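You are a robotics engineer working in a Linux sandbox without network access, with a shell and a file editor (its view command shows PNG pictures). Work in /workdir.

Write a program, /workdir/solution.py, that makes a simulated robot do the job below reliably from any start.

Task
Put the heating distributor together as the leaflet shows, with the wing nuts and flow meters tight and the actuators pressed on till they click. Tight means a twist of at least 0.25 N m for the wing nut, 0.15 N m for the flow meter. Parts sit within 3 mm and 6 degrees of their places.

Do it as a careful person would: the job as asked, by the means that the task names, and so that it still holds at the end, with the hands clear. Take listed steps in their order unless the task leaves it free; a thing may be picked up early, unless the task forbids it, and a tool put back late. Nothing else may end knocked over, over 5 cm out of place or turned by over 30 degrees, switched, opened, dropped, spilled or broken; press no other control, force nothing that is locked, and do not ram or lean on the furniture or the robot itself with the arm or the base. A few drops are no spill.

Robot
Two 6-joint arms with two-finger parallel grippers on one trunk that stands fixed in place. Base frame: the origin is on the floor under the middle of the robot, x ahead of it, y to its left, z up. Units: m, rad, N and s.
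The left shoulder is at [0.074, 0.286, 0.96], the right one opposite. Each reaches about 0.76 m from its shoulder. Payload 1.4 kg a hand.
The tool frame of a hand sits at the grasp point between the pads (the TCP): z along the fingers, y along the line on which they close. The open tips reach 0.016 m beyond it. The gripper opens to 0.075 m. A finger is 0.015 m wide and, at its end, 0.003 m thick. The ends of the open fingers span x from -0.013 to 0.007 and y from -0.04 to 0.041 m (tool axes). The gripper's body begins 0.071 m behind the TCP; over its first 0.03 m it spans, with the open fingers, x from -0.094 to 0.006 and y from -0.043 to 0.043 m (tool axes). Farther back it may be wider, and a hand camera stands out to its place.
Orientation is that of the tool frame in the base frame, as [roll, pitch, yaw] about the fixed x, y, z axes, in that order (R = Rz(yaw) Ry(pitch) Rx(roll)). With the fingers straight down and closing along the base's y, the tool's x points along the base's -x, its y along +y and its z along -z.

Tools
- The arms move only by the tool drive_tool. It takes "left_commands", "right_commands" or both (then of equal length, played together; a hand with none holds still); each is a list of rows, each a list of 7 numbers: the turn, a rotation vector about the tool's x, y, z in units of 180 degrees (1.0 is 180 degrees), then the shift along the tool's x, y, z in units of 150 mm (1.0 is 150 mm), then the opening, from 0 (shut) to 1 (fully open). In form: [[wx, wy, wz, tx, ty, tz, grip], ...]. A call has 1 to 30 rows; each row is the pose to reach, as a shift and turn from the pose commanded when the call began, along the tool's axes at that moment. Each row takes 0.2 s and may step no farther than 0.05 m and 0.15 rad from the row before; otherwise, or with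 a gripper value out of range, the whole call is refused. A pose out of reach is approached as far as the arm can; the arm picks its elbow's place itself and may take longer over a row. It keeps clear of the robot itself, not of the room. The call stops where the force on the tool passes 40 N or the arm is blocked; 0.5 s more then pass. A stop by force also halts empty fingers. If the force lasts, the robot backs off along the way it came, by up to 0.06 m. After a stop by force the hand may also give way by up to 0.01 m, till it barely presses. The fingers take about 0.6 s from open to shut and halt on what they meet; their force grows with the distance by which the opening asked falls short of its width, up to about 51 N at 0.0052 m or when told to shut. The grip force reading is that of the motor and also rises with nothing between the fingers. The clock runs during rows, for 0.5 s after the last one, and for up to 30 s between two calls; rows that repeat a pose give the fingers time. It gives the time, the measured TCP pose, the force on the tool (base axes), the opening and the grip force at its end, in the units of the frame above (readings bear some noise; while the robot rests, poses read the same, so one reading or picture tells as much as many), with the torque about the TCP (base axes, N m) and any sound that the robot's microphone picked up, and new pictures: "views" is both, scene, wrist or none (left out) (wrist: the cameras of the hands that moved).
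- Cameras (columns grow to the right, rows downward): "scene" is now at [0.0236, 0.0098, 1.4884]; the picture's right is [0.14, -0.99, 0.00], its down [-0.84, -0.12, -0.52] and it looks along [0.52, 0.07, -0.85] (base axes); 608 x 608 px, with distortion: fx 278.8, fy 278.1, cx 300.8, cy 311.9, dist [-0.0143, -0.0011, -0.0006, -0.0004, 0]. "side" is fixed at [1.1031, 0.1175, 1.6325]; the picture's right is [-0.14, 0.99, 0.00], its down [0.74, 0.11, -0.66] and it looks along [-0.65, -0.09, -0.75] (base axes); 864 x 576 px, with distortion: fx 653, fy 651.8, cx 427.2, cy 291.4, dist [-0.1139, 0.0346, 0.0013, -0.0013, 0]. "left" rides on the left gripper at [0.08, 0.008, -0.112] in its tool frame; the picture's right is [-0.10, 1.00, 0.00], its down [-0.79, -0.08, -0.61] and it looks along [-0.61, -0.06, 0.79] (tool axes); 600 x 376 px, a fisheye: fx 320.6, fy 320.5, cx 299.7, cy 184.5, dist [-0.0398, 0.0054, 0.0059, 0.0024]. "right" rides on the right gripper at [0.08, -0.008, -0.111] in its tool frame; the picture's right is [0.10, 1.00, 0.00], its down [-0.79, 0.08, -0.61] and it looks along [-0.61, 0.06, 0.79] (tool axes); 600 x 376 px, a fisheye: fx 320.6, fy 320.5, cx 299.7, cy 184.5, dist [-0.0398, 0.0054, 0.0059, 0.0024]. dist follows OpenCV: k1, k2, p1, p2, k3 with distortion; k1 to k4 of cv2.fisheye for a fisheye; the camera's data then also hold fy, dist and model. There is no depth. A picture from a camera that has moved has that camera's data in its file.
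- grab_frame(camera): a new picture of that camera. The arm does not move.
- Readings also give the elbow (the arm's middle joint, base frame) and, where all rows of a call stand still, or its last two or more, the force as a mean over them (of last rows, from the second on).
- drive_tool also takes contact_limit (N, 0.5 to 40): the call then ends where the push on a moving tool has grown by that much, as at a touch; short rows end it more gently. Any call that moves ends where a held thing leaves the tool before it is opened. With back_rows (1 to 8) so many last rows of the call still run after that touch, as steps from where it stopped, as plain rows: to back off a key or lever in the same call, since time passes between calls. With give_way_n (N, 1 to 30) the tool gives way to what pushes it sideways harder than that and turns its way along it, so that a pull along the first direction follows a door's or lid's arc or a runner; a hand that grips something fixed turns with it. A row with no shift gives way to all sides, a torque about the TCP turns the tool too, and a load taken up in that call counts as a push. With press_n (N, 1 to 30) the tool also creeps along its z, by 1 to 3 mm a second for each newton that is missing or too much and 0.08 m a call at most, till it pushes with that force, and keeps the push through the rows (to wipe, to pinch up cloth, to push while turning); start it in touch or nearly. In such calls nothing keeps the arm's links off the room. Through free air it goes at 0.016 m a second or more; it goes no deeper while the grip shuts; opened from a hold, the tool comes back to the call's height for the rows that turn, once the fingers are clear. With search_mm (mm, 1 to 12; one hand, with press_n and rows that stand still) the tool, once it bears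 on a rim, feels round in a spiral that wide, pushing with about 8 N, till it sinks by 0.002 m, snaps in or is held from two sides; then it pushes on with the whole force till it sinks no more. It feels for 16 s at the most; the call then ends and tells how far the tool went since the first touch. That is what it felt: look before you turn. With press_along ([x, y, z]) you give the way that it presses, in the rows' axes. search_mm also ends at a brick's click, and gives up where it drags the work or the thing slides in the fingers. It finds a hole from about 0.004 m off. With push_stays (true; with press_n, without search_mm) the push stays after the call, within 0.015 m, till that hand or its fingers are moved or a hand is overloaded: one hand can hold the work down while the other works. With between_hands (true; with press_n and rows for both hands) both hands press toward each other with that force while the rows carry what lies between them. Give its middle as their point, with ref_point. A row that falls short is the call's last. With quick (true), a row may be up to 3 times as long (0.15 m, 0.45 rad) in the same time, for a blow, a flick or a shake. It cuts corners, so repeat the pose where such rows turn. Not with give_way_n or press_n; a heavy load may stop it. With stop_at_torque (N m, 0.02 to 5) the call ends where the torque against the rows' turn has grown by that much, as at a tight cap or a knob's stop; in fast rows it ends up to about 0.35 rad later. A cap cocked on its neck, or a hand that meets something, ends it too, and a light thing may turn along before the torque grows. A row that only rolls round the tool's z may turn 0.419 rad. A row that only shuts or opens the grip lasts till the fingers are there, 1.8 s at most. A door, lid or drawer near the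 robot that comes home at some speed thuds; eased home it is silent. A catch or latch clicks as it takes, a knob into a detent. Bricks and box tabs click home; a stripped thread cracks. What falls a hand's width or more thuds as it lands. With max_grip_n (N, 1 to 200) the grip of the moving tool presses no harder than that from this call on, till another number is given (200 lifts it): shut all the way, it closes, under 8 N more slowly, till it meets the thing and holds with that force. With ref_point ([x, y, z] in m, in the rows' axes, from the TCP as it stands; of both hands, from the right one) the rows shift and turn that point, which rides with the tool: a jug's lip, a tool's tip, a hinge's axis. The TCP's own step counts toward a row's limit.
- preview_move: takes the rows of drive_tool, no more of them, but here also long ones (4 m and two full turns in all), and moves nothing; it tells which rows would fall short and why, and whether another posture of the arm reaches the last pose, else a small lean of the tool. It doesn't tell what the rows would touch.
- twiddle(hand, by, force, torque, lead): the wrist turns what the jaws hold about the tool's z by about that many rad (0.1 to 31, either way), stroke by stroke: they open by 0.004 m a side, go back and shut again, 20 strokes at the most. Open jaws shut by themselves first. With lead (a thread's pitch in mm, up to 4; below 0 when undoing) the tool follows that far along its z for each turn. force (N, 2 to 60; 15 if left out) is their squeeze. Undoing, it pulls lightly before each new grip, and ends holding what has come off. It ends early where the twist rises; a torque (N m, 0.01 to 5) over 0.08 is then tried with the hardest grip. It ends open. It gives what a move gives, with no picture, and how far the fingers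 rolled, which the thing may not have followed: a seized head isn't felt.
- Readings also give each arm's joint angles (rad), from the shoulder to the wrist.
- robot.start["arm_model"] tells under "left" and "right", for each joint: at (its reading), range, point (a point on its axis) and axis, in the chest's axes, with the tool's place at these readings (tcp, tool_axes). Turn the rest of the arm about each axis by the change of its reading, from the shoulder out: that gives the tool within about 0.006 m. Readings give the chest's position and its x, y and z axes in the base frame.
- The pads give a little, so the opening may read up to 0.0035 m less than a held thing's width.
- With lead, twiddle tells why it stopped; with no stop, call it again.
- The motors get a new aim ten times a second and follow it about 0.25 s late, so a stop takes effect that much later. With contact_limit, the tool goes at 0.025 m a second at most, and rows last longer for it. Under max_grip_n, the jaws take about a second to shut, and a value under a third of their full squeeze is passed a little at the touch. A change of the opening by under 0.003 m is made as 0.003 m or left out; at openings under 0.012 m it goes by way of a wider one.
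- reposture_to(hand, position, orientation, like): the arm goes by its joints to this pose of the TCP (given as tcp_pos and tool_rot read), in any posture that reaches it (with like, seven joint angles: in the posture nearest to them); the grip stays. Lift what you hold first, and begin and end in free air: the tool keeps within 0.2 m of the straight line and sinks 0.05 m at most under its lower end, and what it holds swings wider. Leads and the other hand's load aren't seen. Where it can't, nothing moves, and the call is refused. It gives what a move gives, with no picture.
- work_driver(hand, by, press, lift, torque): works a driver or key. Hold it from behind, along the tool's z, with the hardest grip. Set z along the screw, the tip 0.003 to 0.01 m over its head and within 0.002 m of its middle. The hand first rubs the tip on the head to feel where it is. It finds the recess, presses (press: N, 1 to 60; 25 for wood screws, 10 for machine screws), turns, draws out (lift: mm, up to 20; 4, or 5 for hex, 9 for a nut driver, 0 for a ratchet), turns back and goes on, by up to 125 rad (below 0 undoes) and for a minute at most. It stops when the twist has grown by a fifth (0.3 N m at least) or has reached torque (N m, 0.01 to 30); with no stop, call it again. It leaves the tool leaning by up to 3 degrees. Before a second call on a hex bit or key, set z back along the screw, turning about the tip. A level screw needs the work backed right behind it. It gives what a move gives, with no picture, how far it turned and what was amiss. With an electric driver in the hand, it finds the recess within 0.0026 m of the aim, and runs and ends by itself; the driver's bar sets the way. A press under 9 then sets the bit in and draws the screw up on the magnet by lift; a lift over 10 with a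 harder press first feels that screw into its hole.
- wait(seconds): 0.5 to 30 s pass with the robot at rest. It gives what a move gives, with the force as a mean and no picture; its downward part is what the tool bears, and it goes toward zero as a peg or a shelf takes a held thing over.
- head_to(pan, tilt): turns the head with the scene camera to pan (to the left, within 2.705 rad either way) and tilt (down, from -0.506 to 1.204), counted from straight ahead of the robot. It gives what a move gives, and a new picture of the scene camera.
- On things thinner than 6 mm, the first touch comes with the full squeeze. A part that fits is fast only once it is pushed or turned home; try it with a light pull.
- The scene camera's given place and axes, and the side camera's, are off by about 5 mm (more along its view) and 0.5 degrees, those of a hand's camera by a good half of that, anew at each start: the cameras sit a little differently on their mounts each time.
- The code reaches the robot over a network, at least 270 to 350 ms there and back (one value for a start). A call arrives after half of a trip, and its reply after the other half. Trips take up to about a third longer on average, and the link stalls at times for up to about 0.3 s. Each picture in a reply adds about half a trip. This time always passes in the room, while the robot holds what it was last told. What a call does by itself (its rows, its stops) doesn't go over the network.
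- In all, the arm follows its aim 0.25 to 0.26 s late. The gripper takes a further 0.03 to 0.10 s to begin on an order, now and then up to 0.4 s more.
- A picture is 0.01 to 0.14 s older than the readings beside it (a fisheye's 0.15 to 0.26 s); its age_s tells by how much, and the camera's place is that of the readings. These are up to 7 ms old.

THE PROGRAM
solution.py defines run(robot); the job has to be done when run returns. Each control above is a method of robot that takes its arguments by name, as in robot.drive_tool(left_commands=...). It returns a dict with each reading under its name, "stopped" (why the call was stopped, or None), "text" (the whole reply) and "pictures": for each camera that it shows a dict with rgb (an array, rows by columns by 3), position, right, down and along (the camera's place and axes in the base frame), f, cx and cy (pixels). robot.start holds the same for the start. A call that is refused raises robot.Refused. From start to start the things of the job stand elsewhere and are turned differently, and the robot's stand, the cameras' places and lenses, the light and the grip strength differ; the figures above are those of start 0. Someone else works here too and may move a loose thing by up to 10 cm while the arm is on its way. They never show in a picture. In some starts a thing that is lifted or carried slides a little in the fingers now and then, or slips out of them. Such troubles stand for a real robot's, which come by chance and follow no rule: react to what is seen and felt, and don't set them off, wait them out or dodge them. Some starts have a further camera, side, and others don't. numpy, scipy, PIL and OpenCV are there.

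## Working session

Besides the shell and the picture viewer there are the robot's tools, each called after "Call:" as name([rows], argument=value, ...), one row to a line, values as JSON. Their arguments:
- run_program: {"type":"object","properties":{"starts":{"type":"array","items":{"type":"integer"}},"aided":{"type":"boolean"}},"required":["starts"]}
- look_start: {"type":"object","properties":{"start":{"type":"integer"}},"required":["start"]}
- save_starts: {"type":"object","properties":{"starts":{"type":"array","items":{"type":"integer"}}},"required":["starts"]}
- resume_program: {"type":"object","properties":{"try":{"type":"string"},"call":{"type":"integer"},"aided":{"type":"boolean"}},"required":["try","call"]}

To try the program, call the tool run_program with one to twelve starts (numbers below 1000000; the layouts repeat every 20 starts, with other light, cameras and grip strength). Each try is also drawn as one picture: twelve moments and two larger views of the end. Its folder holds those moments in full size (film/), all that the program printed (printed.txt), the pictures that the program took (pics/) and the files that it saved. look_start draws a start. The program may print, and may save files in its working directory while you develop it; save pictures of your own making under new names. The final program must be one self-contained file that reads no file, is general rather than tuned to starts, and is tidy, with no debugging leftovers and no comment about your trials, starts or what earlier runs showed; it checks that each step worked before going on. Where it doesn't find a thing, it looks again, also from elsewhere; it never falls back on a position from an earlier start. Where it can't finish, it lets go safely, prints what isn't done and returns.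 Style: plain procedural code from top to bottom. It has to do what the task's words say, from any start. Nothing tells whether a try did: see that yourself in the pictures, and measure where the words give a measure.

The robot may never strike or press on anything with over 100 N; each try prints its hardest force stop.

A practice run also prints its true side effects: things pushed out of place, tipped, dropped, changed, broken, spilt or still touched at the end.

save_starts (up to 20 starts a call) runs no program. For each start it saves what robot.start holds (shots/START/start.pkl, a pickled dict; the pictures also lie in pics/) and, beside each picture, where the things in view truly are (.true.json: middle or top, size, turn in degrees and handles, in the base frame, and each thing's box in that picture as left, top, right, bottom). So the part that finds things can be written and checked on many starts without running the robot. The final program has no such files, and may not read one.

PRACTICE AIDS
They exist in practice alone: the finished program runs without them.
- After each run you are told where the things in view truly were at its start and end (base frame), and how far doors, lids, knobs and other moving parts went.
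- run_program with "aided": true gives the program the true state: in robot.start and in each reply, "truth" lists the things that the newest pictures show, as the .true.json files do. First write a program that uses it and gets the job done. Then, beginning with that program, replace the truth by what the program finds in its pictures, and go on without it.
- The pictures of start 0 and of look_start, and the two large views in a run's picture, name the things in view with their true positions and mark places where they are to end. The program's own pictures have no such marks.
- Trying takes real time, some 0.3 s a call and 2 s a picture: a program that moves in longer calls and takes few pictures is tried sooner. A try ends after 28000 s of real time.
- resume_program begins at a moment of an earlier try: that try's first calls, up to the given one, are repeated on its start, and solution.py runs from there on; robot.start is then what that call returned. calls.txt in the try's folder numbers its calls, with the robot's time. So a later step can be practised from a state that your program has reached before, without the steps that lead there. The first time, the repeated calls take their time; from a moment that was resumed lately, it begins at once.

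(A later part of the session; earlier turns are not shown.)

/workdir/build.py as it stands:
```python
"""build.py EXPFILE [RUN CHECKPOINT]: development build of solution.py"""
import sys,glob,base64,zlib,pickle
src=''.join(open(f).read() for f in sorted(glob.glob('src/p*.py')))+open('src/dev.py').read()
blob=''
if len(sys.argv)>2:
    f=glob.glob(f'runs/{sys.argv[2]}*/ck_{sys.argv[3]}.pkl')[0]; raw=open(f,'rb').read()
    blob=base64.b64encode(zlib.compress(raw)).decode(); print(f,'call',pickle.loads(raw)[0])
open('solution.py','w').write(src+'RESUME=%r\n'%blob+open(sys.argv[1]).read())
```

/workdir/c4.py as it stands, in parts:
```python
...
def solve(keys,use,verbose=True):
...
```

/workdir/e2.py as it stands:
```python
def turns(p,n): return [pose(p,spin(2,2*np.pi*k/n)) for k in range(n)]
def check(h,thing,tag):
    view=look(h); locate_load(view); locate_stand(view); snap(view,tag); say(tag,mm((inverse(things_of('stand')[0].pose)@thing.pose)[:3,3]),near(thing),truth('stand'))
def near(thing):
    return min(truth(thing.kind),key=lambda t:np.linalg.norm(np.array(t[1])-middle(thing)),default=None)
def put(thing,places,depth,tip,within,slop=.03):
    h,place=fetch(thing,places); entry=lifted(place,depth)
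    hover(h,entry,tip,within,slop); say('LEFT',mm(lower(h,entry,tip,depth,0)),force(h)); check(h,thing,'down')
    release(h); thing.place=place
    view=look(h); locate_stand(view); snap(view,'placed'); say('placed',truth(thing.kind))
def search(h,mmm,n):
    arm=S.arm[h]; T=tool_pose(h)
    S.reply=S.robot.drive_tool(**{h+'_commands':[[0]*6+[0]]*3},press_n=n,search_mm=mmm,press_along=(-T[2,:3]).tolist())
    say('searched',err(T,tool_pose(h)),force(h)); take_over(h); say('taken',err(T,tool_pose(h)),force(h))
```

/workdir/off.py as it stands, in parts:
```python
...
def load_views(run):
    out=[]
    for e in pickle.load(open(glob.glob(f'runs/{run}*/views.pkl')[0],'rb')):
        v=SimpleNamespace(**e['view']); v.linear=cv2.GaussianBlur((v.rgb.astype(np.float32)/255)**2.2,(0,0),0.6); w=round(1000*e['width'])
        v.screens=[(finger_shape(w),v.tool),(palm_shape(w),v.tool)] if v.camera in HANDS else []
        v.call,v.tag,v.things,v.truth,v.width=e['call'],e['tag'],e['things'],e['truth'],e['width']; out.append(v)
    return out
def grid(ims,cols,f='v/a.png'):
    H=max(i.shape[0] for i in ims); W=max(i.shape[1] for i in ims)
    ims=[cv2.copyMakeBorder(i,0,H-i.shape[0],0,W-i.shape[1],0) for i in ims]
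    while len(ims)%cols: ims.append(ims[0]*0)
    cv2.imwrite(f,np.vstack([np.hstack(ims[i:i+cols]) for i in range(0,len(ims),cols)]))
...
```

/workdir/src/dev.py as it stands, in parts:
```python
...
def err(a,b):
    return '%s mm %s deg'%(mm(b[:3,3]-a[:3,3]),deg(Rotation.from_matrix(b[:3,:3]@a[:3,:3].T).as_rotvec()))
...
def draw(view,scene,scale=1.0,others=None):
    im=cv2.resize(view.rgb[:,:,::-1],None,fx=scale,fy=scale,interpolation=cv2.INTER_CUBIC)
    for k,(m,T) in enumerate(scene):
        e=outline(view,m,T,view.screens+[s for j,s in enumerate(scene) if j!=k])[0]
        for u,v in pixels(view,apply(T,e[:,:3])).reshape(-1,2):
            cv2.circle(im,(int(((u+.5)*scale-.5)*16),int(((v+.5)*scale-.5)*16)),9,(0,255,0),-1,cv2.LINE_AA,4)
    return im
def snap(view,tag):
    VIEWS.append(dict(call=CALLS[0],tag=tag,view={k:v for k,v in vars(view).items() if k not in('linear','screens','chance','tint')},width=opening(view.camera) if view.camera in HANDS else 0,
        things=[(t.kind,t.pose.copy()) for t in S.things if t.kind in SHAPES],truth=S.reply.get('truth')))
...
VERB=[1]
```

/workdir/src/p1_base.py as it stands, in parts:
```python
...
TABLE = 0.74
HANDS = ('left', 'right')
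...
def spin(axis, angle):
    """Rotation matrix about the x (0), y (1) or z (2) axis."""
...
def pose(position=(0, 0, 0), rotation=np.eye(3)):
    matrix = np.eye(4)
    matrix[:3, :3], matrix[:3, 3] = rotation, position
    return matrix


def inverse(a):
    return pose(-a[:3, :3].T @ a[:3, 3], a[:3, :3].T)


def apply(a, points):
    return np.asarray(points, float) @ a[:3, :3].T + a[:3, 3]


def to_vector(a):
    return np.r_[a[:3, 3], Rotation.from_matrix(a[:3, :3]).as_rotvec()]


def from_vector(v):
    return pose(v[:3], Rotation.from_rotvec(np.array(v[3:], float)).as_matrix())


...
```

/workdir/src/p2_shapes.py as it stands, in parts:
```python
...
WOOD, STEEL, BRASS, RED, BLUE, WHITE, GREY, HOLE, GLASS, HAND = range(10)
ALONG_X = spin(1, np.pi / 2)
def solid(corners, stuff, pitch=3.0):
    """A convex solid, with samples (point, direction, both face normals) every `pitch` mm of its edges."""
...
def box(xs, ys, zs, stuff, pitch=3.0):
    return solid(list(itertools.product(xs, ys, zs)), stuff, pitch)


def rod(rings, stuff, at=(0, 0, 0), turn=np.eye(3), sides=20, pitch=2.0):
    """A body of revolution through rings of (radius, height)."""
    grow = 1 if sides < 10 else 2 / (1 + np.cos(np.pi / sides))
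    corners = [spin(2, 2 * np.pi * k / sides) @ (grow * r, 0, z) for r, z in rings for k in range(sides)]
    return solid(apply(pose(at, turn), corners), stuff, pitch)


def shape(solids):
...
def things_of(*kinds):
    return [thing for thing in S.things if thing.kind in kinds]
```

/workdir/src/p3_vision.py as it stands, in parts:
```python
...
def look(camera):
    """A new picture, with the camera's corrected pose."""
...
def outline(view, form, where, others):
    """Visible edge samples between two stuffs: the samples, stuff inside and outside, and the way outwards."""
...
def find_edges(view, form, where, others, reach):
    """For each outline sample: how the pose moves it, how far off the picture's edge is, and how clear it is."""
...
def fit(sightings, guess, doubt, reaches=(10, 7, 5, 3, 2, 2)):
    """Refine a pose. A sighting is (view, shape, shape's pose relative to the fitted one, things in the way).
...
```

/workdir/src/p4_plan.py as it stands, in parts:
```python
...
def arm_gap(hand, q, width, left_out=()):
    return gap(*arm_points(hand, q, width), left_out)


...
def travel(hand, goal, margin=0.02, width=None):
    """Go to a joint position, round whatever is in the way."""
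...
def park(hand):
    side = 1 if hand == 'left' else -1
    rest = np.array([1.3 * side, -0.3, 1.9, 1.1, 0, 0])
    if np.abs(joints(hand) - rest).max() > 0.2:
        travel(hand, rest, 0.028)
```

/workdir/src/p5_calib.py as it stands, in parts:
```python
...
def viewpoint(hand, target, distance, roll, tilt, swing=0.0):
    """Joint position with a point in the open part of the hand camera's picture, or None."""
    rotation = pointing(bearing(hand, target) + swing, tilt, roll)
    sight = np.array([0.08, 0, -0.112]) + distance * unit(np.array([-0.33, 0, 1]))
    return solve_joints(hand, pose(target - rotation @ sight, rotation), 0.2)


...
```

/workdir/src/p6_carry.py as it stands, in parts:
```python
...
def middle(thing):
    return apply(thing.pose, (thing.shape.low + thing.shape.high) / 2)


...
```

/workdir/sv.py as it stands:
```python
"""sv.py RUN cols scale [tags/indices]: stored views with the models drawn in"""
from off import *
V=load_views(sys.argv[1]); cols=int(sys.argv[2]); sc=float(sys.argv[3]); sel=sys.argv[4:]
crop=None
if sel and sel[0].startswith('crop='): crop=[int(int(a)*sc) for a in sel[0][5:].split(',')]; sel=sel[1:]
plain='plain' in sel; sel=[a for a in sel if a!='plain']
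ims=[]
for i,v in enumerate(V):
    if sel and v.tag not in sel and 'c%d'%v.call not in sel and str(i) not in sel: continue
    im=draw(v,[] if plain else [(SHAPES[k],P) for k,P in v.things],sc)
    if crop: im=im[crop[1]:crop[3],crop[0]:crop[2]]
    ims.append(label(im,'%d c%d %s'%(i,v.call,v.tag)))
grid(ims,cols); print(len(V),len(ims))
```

```bash
cd /workdir; python3 - <<'E'
import json,glob
seen=set()
for s in (5,0,12):
  for f in glob.glob(f'shots/{s}/pics/*.true.json'):
    for t in json.load(open(f))['things']:
        k=(t['name'],tuple(t['size']))
        if k not in seen and any(w in t['name'] for w in('stand','bar','strap','nut','meter','actu','distrib')): seen.add(k); print(s,{a:b for a,b in t.items() if a not in('box',)})
E
python3 sv.py 020 2 2.6 plain crop=160,20,460,300 c136 c138 c114 c134
```

```text
5 {'name': 'distributor stand', 'centre': [0.44, 0.36, 0.793], 'size': [0.27, 0.196, 0.106], 'yaw': -90.0, 'tilt': 0, 'foot_top_z': [0.74, 0.846]}
5 {'name': 'red flow bar', 'centre': [0.427, 0.666, 0.788], 'size': [0.31, 0.042, 0.076], 'yaw': 1.0, 'tilt': 0, 'foot_top_z': [0.75, 0.826]}
5 {'name': 'blue return bar', 'centre': [0.425, 0.754, 0.788], 'size': [0.31, 0.042, 0.076], 'yaw': 1.0, 'tilt': 0, 'foot_top_z': [0.75, 0.826]}
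5 {'name': 'clamp strap', 'centre': [0.46, 0.556, 0.747], 'size': [0.022, 0.154, 0.015], 'yaw': 105.0, 'tilt': 0, 'foot_top_z': [0.74, 0.755]}
5 {'name': 'wing nut', 'centre': [0.474, 0.187, 0.748], 'size': [0.042, 0.017, 0.022], 'yaw': 38.0, 'tilt': 90, 'foot_top_z': [0.74, 0.757]}
5 {'name': 'flow meter', 'centre': [0.234, 0.421, 0.753], 'size': [0.026, 0.026, 0.064], 'yaw': -122.0, 'tilt': 90, 'foot_top_z': [0.74, 0.766]}
5 {'name': 'valve actuator', 'centre': [0.483, 0.108, 0.76], 'size': [0.04, 0.04, 0.053], 'yaw': 54.0, 'tilt': 90, 'foot_top_z': [0.74, 0.78]}
5 {'name': 'meter holder', 'centre': [0.368, 0.066, 0.751], 'size': [0.184, 0.056, 0.022], 'yaw': -102.0, 'tilt': 0, 'foot_top_z': [0.74, 0.762]}
10 4
```

View /workdir/v/a.png

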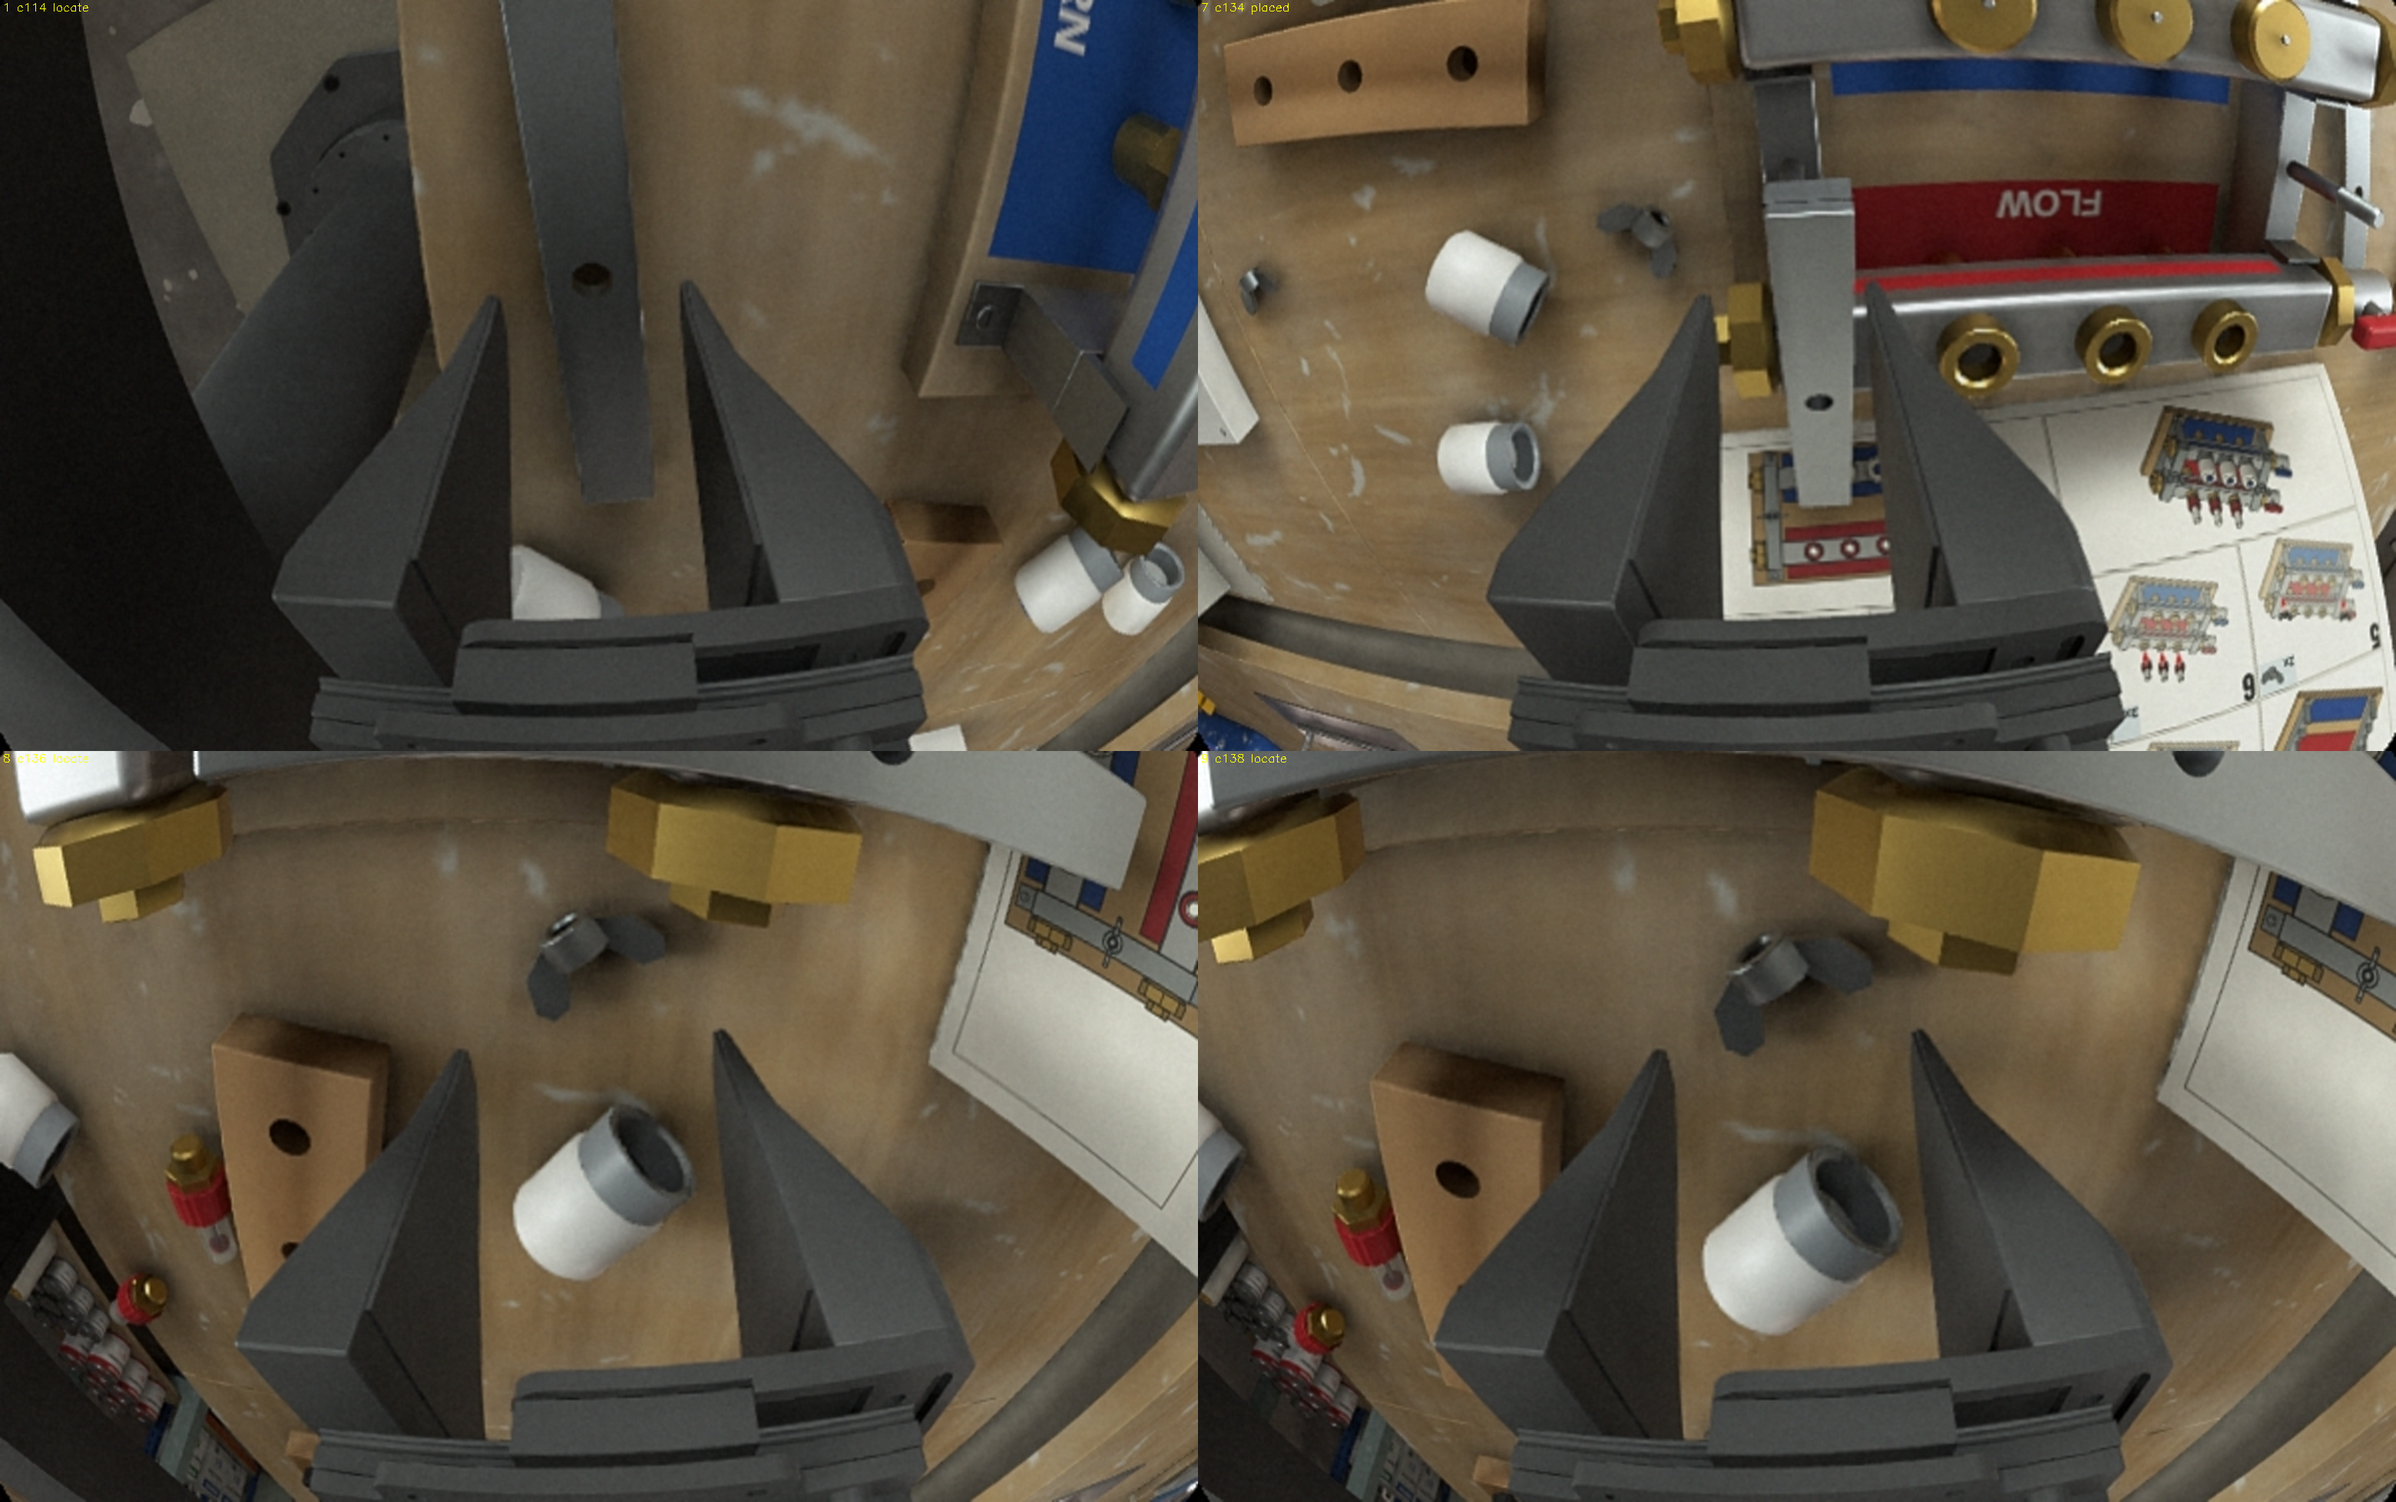

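```bash
cd /workdir
cat > e3.py <<'E'
def main():
    VERB[0]=0; st=things_of('stand')[0]
    for h in HANDS:
        n=0
        for tgt,dist,roll,tilt,swing in [((0,0,.06),.26,0,0,0),((0,0,.06),.24,1.5,.1,0),((0,0,.06),.24,-1.5,.1,0),((0,0,.06),.25,1.7,.8,0),((0,0,.06),.25,-1.7,.8,0),((0,0,.06),.24,0,.5,0),
            ((.08,0,.07),.18,0,.3,.3),((-.08,0,.07),.18,0,.3,-.3),((0,.055,.08),.17,0,.7,0),((.05,.055,.08),.17,0,.9,.5),((-.05,.055,.08),.17,0,.9,-.5),((.1,0,.08),.2,0,.5,1.4),((-.1,0,.08),.2,0,.5,-1.4),
            ((0,-.055,.08),.17,1.6,0,0),((0,.055,.08),.17,-1.6,0,0),((0,0,.06),.33,0,.7,0),((0,0,.06),.3,.8,.5,-.4)]:
            q=viewpoint(h,apply(st.pose,tgt),dist,roll,tilt,swing)
            if q is None or arm_gap(h,q,.075)<.012: continue
            travel(h,q,width=.075); snap(look(h),'asm')
        if h=='left':
            th=things_of('strap')[1]
            for dist,roll,tilt,swing in [(.2,0,0,0),(.2,1.5,0,0),(.2,-1.5,0,0),(.2,0,.5,-1.2),(.22,0,.6,1.5),(.2,1.5,.4,0),(.2,.8,0,0),(.2,-.8,0,0),(.17,1.5,0,0),(.2,0,.6,-1.5)]:
                q=viewpoint(h,middle(th),dist,roll,tilt,swing)
                if q is None or arm_gap(h,q,.075)<.012: continue
                travel(h,q,width=.075); snap(look(h),'strap')
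        park(h)
E
cat e1.py e2.py e3.py > exp.py; python3 build.py exp.py 019 bars
```

```text
runs/019_start45/ck_bars.pkl call 109
```

Call:
resume_program(try="019_start45", call=109)

```text
start 45: the program ran to its end; ended at 436 s after 59 calls; force stops 0; side effects: none; picture: runs/021_start45/film.png
truly, at the start (base frame, m): distributor stand middle [0.44, 0.36, 0.793], turned -90.0 degrees; red flow bar middle [0.427, 0.666, 0.788], turned 1.0 degrees; blue return bar middle [0.425, 0.754, 0.788], turned 1.0 degrees; clamp strap middle [0.46, 0.556, 0.747], turned 105.0 degrees; clamp strap middle [0.249, 0.259, 0.747], turned 7.0 degrees; wing nut middle [0.474, 0.187, 0.748], turned 38.0 degrees; wing nut middle [0.461, -0.073, 0.748], turned 108.0 degrees; flow meter middle [0.234, 0.421, 0.753], turned -122.0 degrees; valve actuator middle [0.483, 0.108, 0.76], turned 54.0 degrees; flow meter middle [0.323, 0.08, 0.753], turned 175.0 degrees; valve actuator middle [0.231, 0.123, 0.76], turned -45.0 degrees; flow meter middle [0.233, -0.012, 0.753], turned -145.0 degrees; valve actuator middle [0.585, 0.066, 0.76], turned 93.0 degrees; meter holder middle [0.368, 0.066, 0.751], turned -102.0 degrees; thumb screw middle [0.3, -0.195, 0.762], turned -90.0 degrees; thumb screw middle [0.3, -0.237, 0.762], turned -90.0 degrees
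truly, at the end (base frame, m): distributor stand middle [0.44, 0.36, 0.793], turned -90.0 degrees; red flow bar middle [0.495, 0.377, 0.804], turned -90.0 degrees; blue return bar middle [0.385, 0.378, 0.804], turned -90.0 degrees; clamp strap middle [0.46, 0.556, 0.747], turned 105.0 degrees; clamp strap middle [0.249, 0.259, 0.747], turned 7.0 degrees; wing nut middle [0.474, 0.187, 0.748], turned 38.0 degrees; wing nut middle [0.461, -0.073, 0.748], turned 108.0 degrees; flow meter middle [0.234, 0.421, 0.753], turned -122.0 degrees; valve actuator middle [0.483, 0.108, 0.76], turned 54.0 degrees; flow meter middle [0.323, 0.08, 0.753], turned 175.0 degrees; valve actuator middle [0.231, 0.123, 0.76], turned -45.0 degrees; flow meter middle [0.233, -0.012, 0.753], turned -145.0 degrees; valve actuator middle [0.585, 0.066, 0.76], turned 93.0 degrees; cable entry plate middle [0.275, -0.505, 0.753], turned -90.0 degrees; cable entry plate middle [0.325, -0.505, 0.753], turned -90.0 degrees; comb busbar middle [0.32, -0.645, 0.748], turned -90.0 degrees
```

```bash
cd /workdir; cat runs/021*/log.txt | cut -c1-200; python3 sv.py 021 5 0.62 plain
```

```text
24 24cat: 'runs/021*/log.txt': No such file or directory
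```

View /workdir/v/a.png

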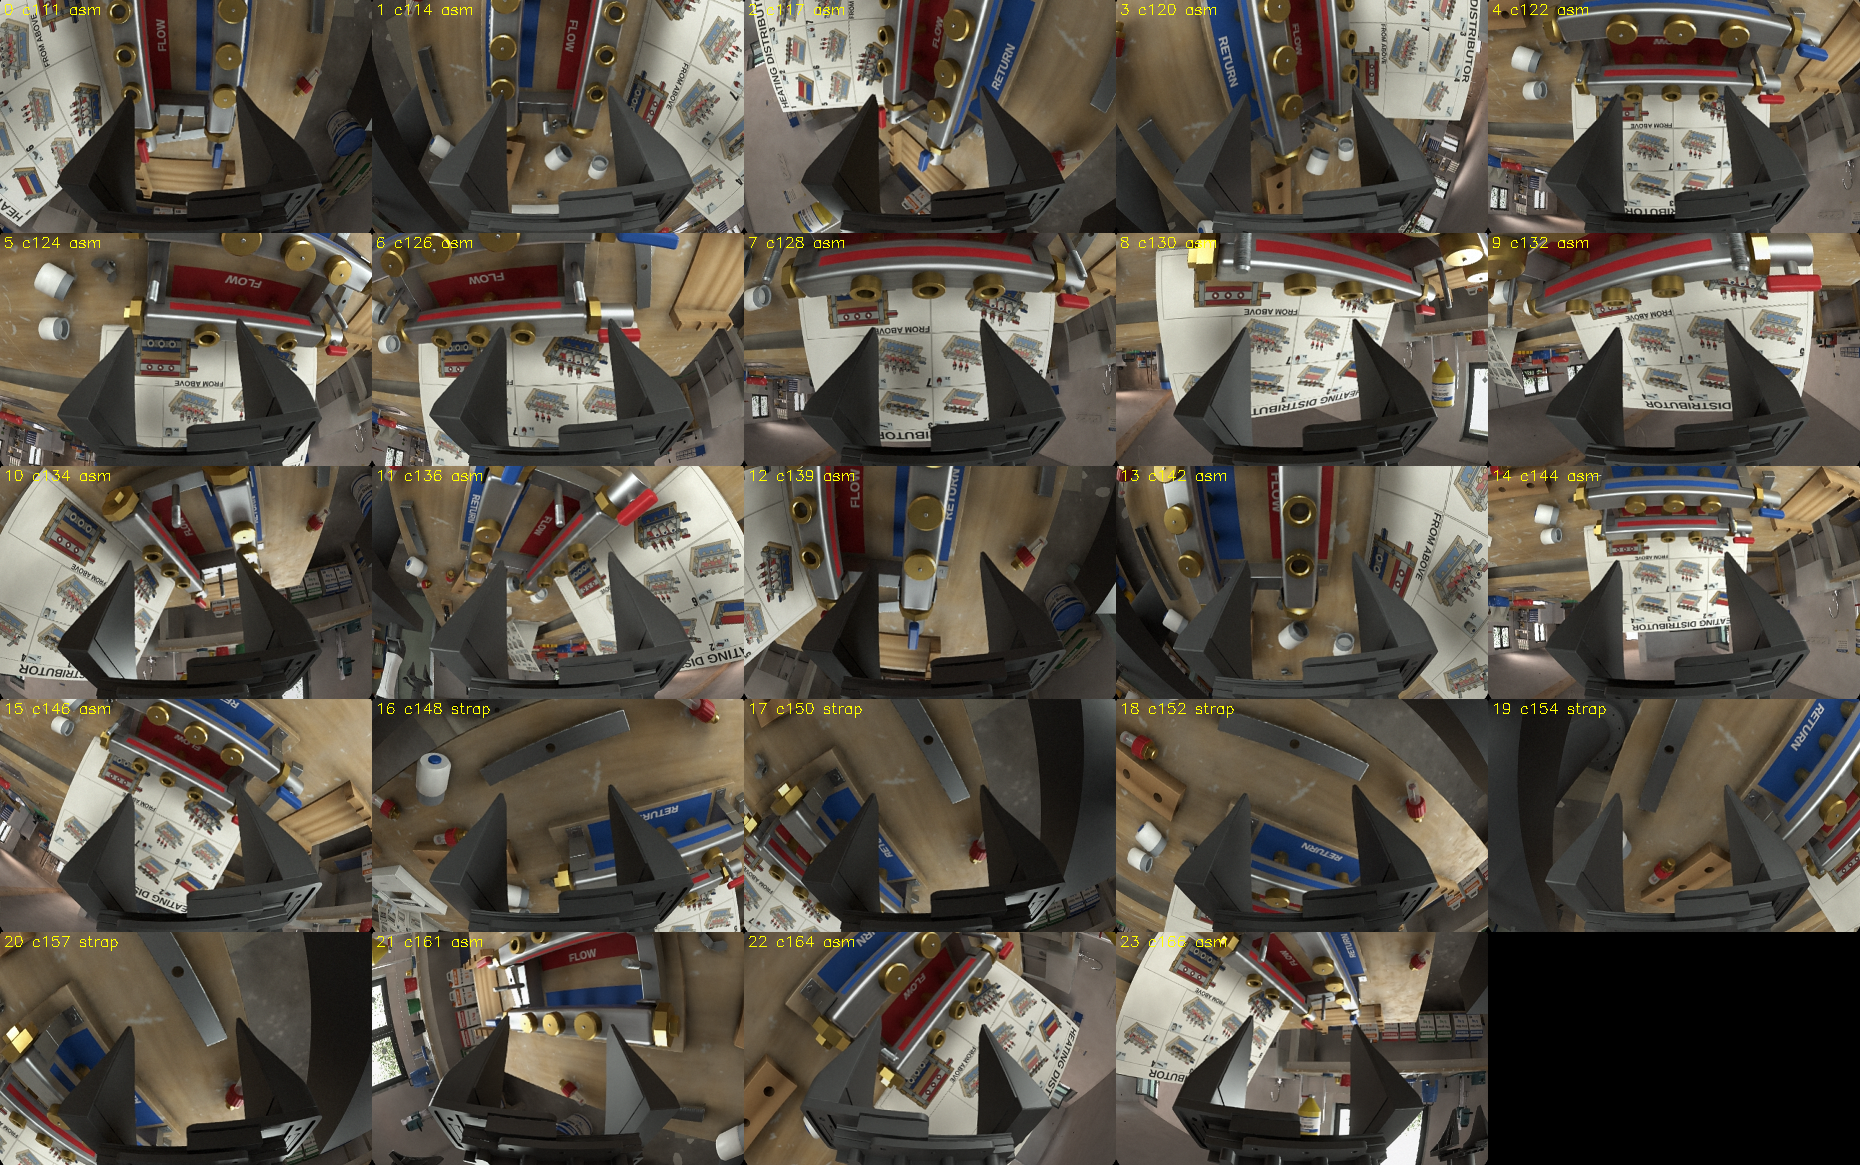

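```bash
cd /workdir; cat > bundle.py <<'E'
"""bundle(build, P0, views, poses): joint fit of shape parameters (dict, mm) and per-view object poses"""
from off import *
import off
_solid=off.solid
CORN=[]; ONLY=[False]
def solid_rec(corners,stuff,pitch=3.0):
    c=np.array(corners,float)/1000; CORN.append(c)
    if ONLY[0]: return None
    s=_solid(corners,stuff,pitch); ij=[]
    hull=ConvexHull(c)
    for i,(tri,nb) in enumerate(zip(hull.simplices,hull.neighbors)):
        for k,j in enumerate(nb):
            ia,ib=np.delete(tri,k); n=hull.equations[[i,j],:3]; L=np.linalg.norm(c[ib]-c[ia])
            if pitch and j>i and n[0]@n[1]<0.99999 and L>0.0008:
                cnt=max(1,round(1000*L/pitch)); ij+=[(ia,ib,(m+.5)/cnt) for m in range(cnt)]
    s.ij=np.reshape(ij,(-1,3)); return s
off.solid=solid_rec; solid=solid_rec
def made(build,P):
    CORN.clear(); sol=build(P); C0=[c for c in CORN]; form=shape(sol); base=np.cumsum([0]+[len(c) for c in C0]); 
    ij=np.vstack([s.ij+[b,b,0] for s,b in zip(sol,base)]); C0=np.vstack(C0); D=[]
    ONLY[0]=True
    for k in P:
        CORN.clear(); build({**P,k:P[k]+1e-3}); d=(np.vstack(CORN)-C0)/1e-3
        D.append(d[ij[:,0].astype(int)]*(1-ij[:,2:])+d[ij[:,1].astype(int)]*ij[:,2:])
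    ONLY[0]=False
    return form,np.stack(D,-1)
def bundle(build,P,views,poses,sd={},reaches=(5,4,3,3,2,2,2),doubt=[.005]*3+[.02]*3,pred=1.5):
    P0=dict(P); names=list(P); n=len(names); poses0=list(poses); poses=list(poses)
    for reach in reaches:
        form,D=made(build,P); index={tuple(e[:6].round(7)):i for i,e in enumerate(form.edges)}; rows=[]
        for k,(v,T) in enumerate(zip(views,poses)):
            e=outline(v,form,T,v.screens)[0]; m,o,c=find_edges(v,form,T,v.screens,reach)
            idx=[index[tuple(x[:6].round(7))] for x in e]; A=np.zeros((len(e),n+6*len(views)))
            A[:,:n]=np.einsum('ni,nip->np',m[:,:3],D[idx]); A[:,n+6*k:n+6*k+6]=m; rows.append((A,o,c))
        A,o,c=(np.concatenate(x) for x in zip(*rows))
        prior=np.diag(1/np.square(np.r_[[sd.get(k,pred) for k in names],np.tile(doubt,len(views))]))
        strayed=np.r_[[P[k]-P0[k] for k in names],np.concatenate([to_vector(inverse(a)@b) for a,b in zip(poses0,poses)])]
        step=np.zeros(A.shape[1])
        for sc in np.geomspace(reach,max(.5,reach/5),6):
            w=c/(1+((o-A@step)/sc)**2)**2; H=A.T@(A*w[:,None])+prior; step=np.linalg.solve(H,A.T@(w*o)-prior@strayed)
        P={k:P[k]+step[i] for i,k in enumerate(names)}; poses=[T@from_vector(step[n+6*k:n+6*k+6]) for k,T in enumerate(poses)]
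    s=np.sqrt(np.diag(np.linalg.inv(H)))
    print('share',round(((abs(o-A@step)<1)&(c>.2)).mean(),2),' '.join('%s=%.2f(%.2f)'%(k,P[k],s[i]) for i,k in enumerate(names)))
    return P,poses,made(build,P)[0]
E
cat > b1.py <<'E'
from bundle import *
def rr(xs,h,zc,r,stuff,y0,pitch=6):
    return solid([(x,y0+sy*(h-r+r*np.cos(a)),zc+sz*(h-r+r*np.sin(a))) for x in xs for sy in(-1,1) for sz in(-1,1) for a in np.linspace(0,np.pi/2,3)],stuff,pitch)
def build(p):
    p=SimpleNamespace(**p)
    s=[box((-135,135),(-98,98),(0,12),WOOD),box((-p.px,p.px),(p.py0,p.py1),(12,12.4),RED),box((-p.px,p.px),(-p.py1,-p.py0),(12,12.4),BLUE)]
    for side in(-1,1):
        ac=(side*p.bx0,side*p.bx1)
        s+=[box(ac,(-p.by,p.by),(12,p.bz),STEEL,4),box(ac,(-p.fy,p.fy),(12,p.fz),STEEL,4),rod([(p.sr,44),(p.sr,105),(p.sr-1,106)],STEEL,(side*p.sx,0,0),sides=12)]
        s+=[box(ac,(y-p.tt,y+p.tt),(p.bz,p.tz),STEEL,3) for y in(-55-p.ty,-55+p.ty,55-p.ty,55+p.ty)]
    for col,y0,dx in((RED,55+p.ry,p.rx),(BLUE,-55+p.uy,p.ux)):
        at=np.array([dx,y0,p.zc]); z=p.zc
        s+=[rr((dx-p.L,dx+p.L),p.h,z,p.rc,STEEL,y0),rod([(p.hr,p.L),(p.hr,p.hx)],BRASS,at,ALONG_X@spin(2,HEX),sides=6),rod([(p.hr,-p.hx),(p.hr,-p.L)],BRASS,at,ALONG_X@spin(2,HEX),sides=6),
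            rod([(p.pr,p.hx),(p.pr,138)],BRASS,at,ALONG_X@spin(2,np.pi/4),sides=4),rod([(p.vr,-p.vx),(p.vr,-p.hx)],STEEL,at,ALONG_X,sides=14,pitch=4),
            box((dx-172,dx-p.lx),(y0-p.lw,y0+p.lw),(z+p.lz0,z+p.lz1),col),box((dx-p.stx,dx+p.stx),(y0-p.h-.2,y0+p.h+.2),(z+p.st0,z+p.st1),col,4)]
        for x in(-50,0,50):
            a=at+[x,0,0]
            s+=[rod([(p.ur,-p.uz),(p.ur,-p.h)],BRASS,a,sides=10,pitch=3)]
            if col==RED: s+=[rod([(p.rr,p.h-1),(p.rr,p.rz-.8),(p.rr-.8,p.rz)],BRASS,a),rod([(p.ro,p.rz-.2),(p.ro,p.rz+.1)],HOLE,a,sides=14)]
            else: s+=[rod([(p.br,p.h-1),(p.br,p.bzz-.6),(p.br-.6,p.bzz)],BRASS,a)]
    return s
HEX=0
P=dict(px=88,py0=19,py1=91,bx0=95,bx1=116,by=77,bz=46,fy=94,fz=15,sr=4,sx=105.5,tt=2,tz=64,ty=20,ry=0,rx=0,uy=0,ux=-1,zc=63,L=120,h=17,rc=4,hr=21,hx=131,pr=8,vr=13.3,vx=168,lx=127,lw=5.3,lz0=28.5,lz1=38.5,stx=90,st0=-4,st1=5,ur=9,uz=37,rr=12.7,rz=30,ro=6.7,br=14,bzz=29)
V=[v for v in load_views('021') if v.tag=='asm']
if __name__=='__main__':
    form,_=made(build,P); st=pose([.4415,.355,TABLE],spin(2,-np.pi/2))
    poses=[fit([(v,form,np.eye(4),v.screens)],st,[.006]*3+[.02]*3,(14,10,7,5,3)).pose for v in V]
    P,poses,form=bundle(build,P,V,poses,dict(ry=.3,uy=.3),reaches=(7,6,5,4,3,3,2,2),pred=3)
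    pickle.dump((P,poses),open('b1.pkl','wb'))
    for T in poses: print(err(st,T))
    grid([draw(V[i],[(form,poses[i])],1.6)[:420,80:880] for i in(4,7,8,10,11,16)],2)
E
python3 b1.py
```

```text
share 0.64 px=88.17(0.12) py0=18.90(0.05) py1=91.18(0.09) bx0=95.29(0.14) bx1=114.93(0.15) by=75.25(0.93) bz=43.87(0.25) fy=92.83(0.26) fz=14.80(0.51) sr=3.89(0.05) sx=105.19(0.12) tt=0.88(0.20) tz=64.37(0.35) ty=21.24(0.19) ry=0.18(0.07) rx=-0.46(0.07) uy=-0.36(0.07) ux=-0.76(0.09) zc=61.33(0.13) L=113.27(0.19) h=16.81(0.08) rc=4.81(0.31) hr=21.84(0.11) hx=130.36(0.13) pr=10.31(0.21) vr=13.87(0.22) vx=168.30(0.28) lx=127.40(0.20) lw=5.30(0.11) lz0=23.84(0.15) lz1=33.86(0.15) stx=90.15(0.20) st0=-5.41(0.12) st1=5.00(3.00) ur=9.98(0.14) uz=40.89(0.30) rr=13.03(0.05) rz=28.09(0.09) ro=6.78(0.12) br=13.91(0.05) bzz=28.19(0.13)
[4.1 1.7 0.3] mm [ 0.1  0.  -0.6] deg
[ 0.4  1.8 -0.8] mm [ 0.1  0.3 -0.8] deg
[2.2 1.9 2.1] mm [ 0.5 -0.2 -0.4] deg
[-0.9  2.4 -0.4] mm [ 0.3  0.1 -0.7] deg
[ 2.3 -0.1 -0.1] mm [ 0.1 -0.  -0.7] deg
[3.1 0.5 0.6] mm [ 0.  -0.2 -0.6] deg
[ 2.7 -1.3 -0.7] mm [ 0.2 -0.2 -1. ] deg
[ 3.   0.9 -0.4] mm [ 0.2 -0.8 -0.6] deg
[2.  0.5 0.4] mm [ 0.1 -0.2 -0.3] deg
[1.2 0.4 0.3] mm [ 0.4 -0.2 -0.7] deg
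[4.  1.3 0.1] mm [-0.   0.1 -0.7] deg
[-0.1  1.  -0.5] mm [ 0.1 -0.  -0.8] deg
[ 2.8  1.3 -0.4] mm [ 0.2  0.1 -0.6] deg
[0.6 2.2 0.1] mm [-0.1  0.3 -0.9] deg
[ 3.6 -1.6 -1.2] mm [-0.   0.2 -0.9] deg
[4.2 0.3 0.3] mm [ 0.3 -0.2 -0.7] deg
[ 0.3  1.6 -0.1] mm [ 0.3 -0.1 -0.7] deg
[ 0.4 -0.5 -2. ] mm [ 0.2  0.  -0.6] deg
[ 2.7  1.7 -0.3] mm [-0.1 -0.  -0.8] deg
```

View /workdir/v/a.png

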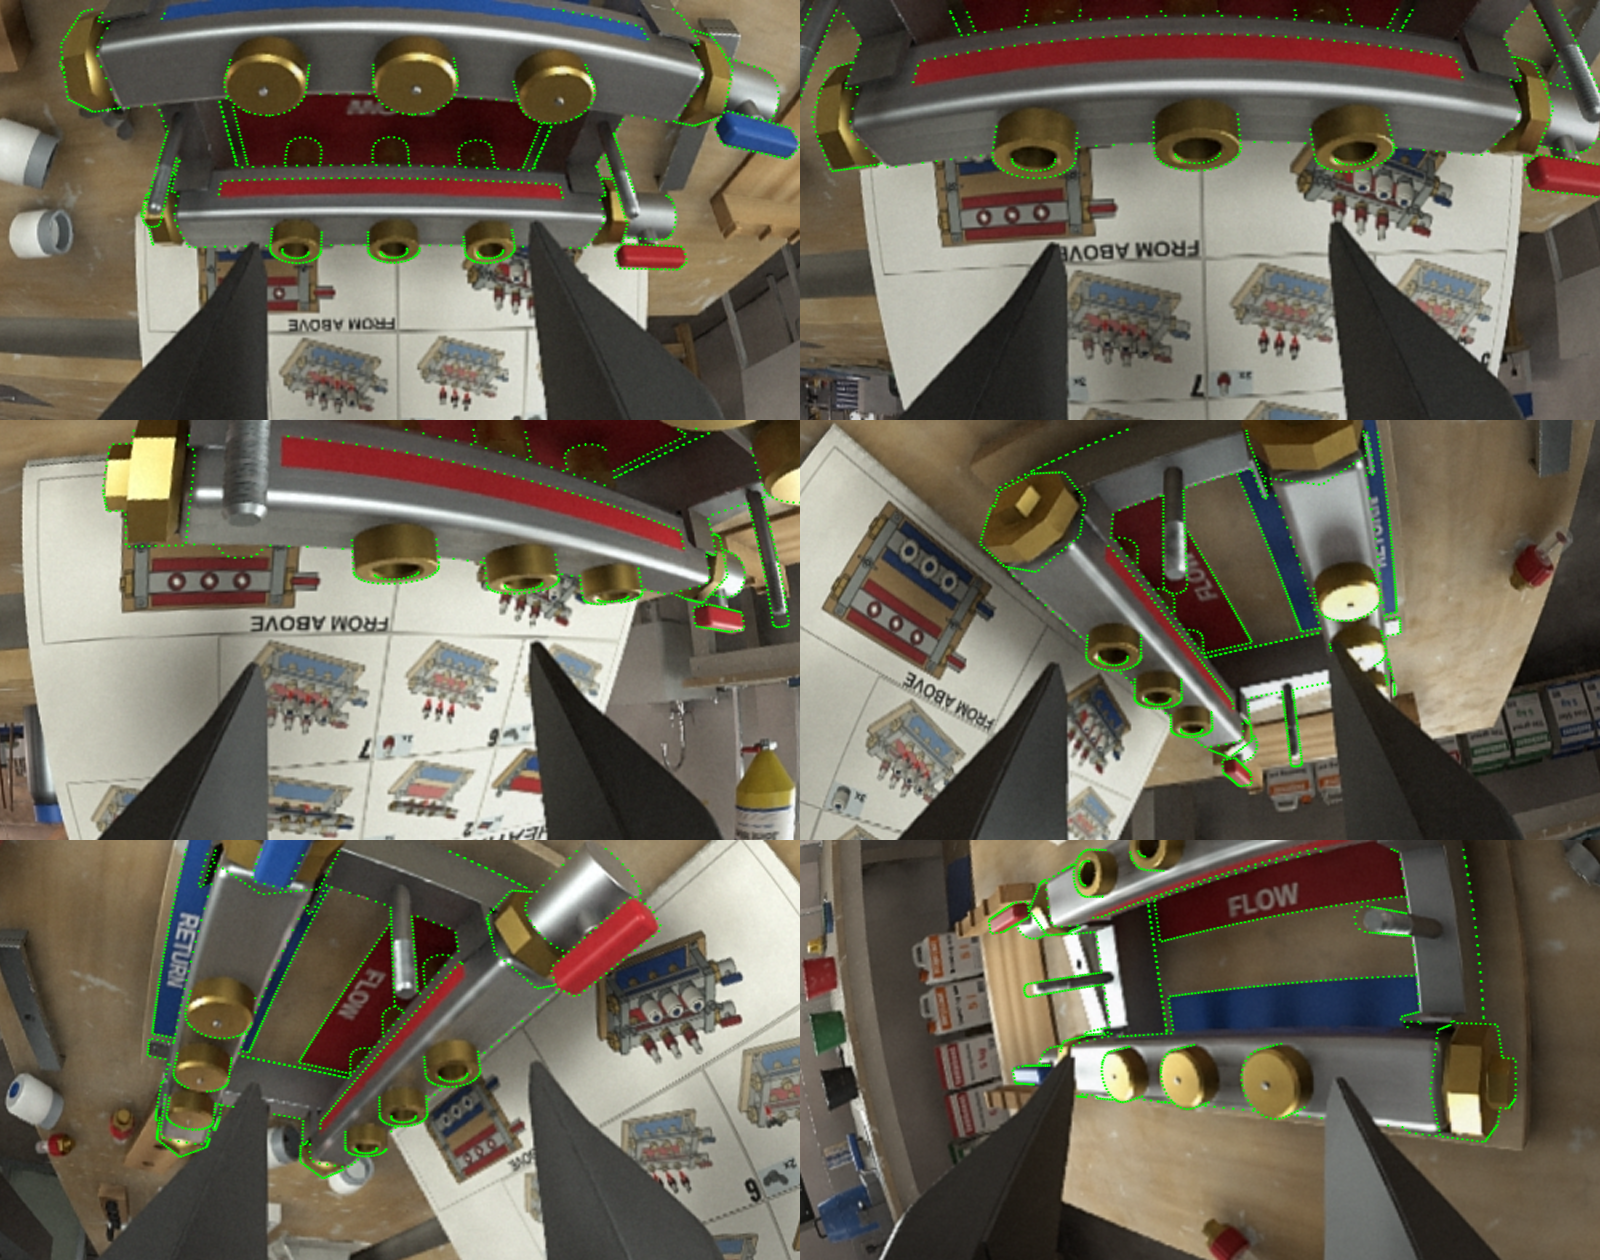

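```bash
cd /workdir; python3 - <<'E'
s=open('b1.py').read()
s=s.replace("(0,12),WOOD","(0,18),WOOD").replace("(12,12.4)","(18,18.3)").replace("(12,p.bz)","(18,p.bz)").replace("(12,p.fz)","(18,p.fz)")
s=s.replace("rod([(p.sr,44),(p.sr,105),(p.sr-1,106)]","rod([(p.sr,49),(p.sr,p.sz-1),(p.sr-1,p.sz)]").replace("sides=6","sides=8")
s=s.replace("HEX=0","HEX=float(sys.argv[1])*np.pi/8")
s=s[:s.index("P=dict")]+"P=dict(px=88,py0=19,py1=91,bx0=95,bx1=115,by=75,bz=50,fy=93,fz=21,sr=4,sx=105,sz=106,tt=1,tz=70,ty=21,ry=0,rx=-.5,uy=0,ux=-.7,zc=67.2,L=119,h=17,rc=4.5,hr=21.5,hx=130,pr=10,vr=14,vx=168,lx=127,lw=5.3,lz0=24,lz1=34,stx=90,st0=-5,st1=5,ur=10,uz=41,rr=13,rz=28,ro=6.8,br=14,bzz=28)\n"+s[s.index("V=[v"):]
s=s.replace("st=pose([.4415,.355,TABLE]","st=pose([.4435,.356,TABLE-.006]").replace("    for T in poses: print(err(st,T))\n","").replace("reaches=(7,6,5,4,3,3,2,2),pred=3","reaches=(5,4,3,3,2,2),pred=2")
s=s.replace("grid([draw(V[i],[(form,poses[i])],1.6)[:420,80:880] for i in(4,7,8,10,11,16)],2)","grid([draw(V[i],[(form,poses[i])],3)[y:y+480,x:x+760] for i,x,y in((10,420,0),(16,950,0),(8,250,0),(9,980,0))],2)")
open('b1.py','w').write(s)
E
python3 b1.py 1;python3 b1.py 0
```

```text
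share 0.65 px=88.12(0.12) py0=18.87(0.05) py1=91.09(0.10) bx0=95.18(0.14) bx1=114.84(0.16) by=74.60(0.76) bz=49.72(0.26) fy=92.74(0.26) fz=20.60(0.51) sr=3.89(0.05) sx=105.14(0.12) sz=105.82(0.23) tt=0.86(0.26) tz=70.32(0.36) ty=21.22(0.25) ry=0.16(0.07) rx=-0.43(0.07) uy=-0.31(0.07) ux=-0.70(0.09) zc=67.28(0.14) L=118.56(0.23) h=16.83(0.09) rc=4.94(0.33) hr=20.91(0.12) hx=130.09(0.13) pr=10.30(0.21) vr=13.91(0.23) vx=168.18(0.28) lx=127.36(0.20) lw=5.28(0.11) lz0=23.72(0.15) lz1=33.74(0.16) stx=90.07(0.20) st0=-5.48(0.13) st1=5.00(2.00) ur=9.94(0.14) uz=41.06(0.29) rr=13.02(0.05) rz=27.96(0.09) ro=6.76(0.12) br=13.90(0.05) bzz=28.02(0.14)
share 0.67 px=88.10(0.12) py0=18.87(0.05) py1=91.08(0.10) bx0=95.15(0.14) bx1=114.79(0.16) by=74.49(0.59) bz=49.75(0.26) fy=92.75(0.26) fz=20.59(0.50) sr=3.87(0.05) sx=105.12(0.11) sz=105.86(0.22) tt=0.89(0.21) tz=70.21(0.35) ty=21.21(0.21) ry=0.16(0.07) rx=-0.52(0.07) uy=-0.30(0.07) ux=-0.80(0.08) zc=67.16(0.13) L=118.85(0.20) h=16.84(0.08) rc=5.00(0.33) hr=20.86(0.07) hx=130.13(0.11) pr=10.32(0.20) vr=13.84(0.21) vx=168.09(0.27) lx=127.32(0.20) lw=5.32(0.11) lz0=23.75(0.15) lz1=33.70(0.15) stx=90.02(0.19) st0=-5.35(0.12) st1=5.00(2.00) ur=9.92(0.14) uz=40.92(0.29) rr=13.03(0.04) rz=28.08(0.09) ro=6.77(0.12) br=13.90(0.05) bzz=28.09(0.13)
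```

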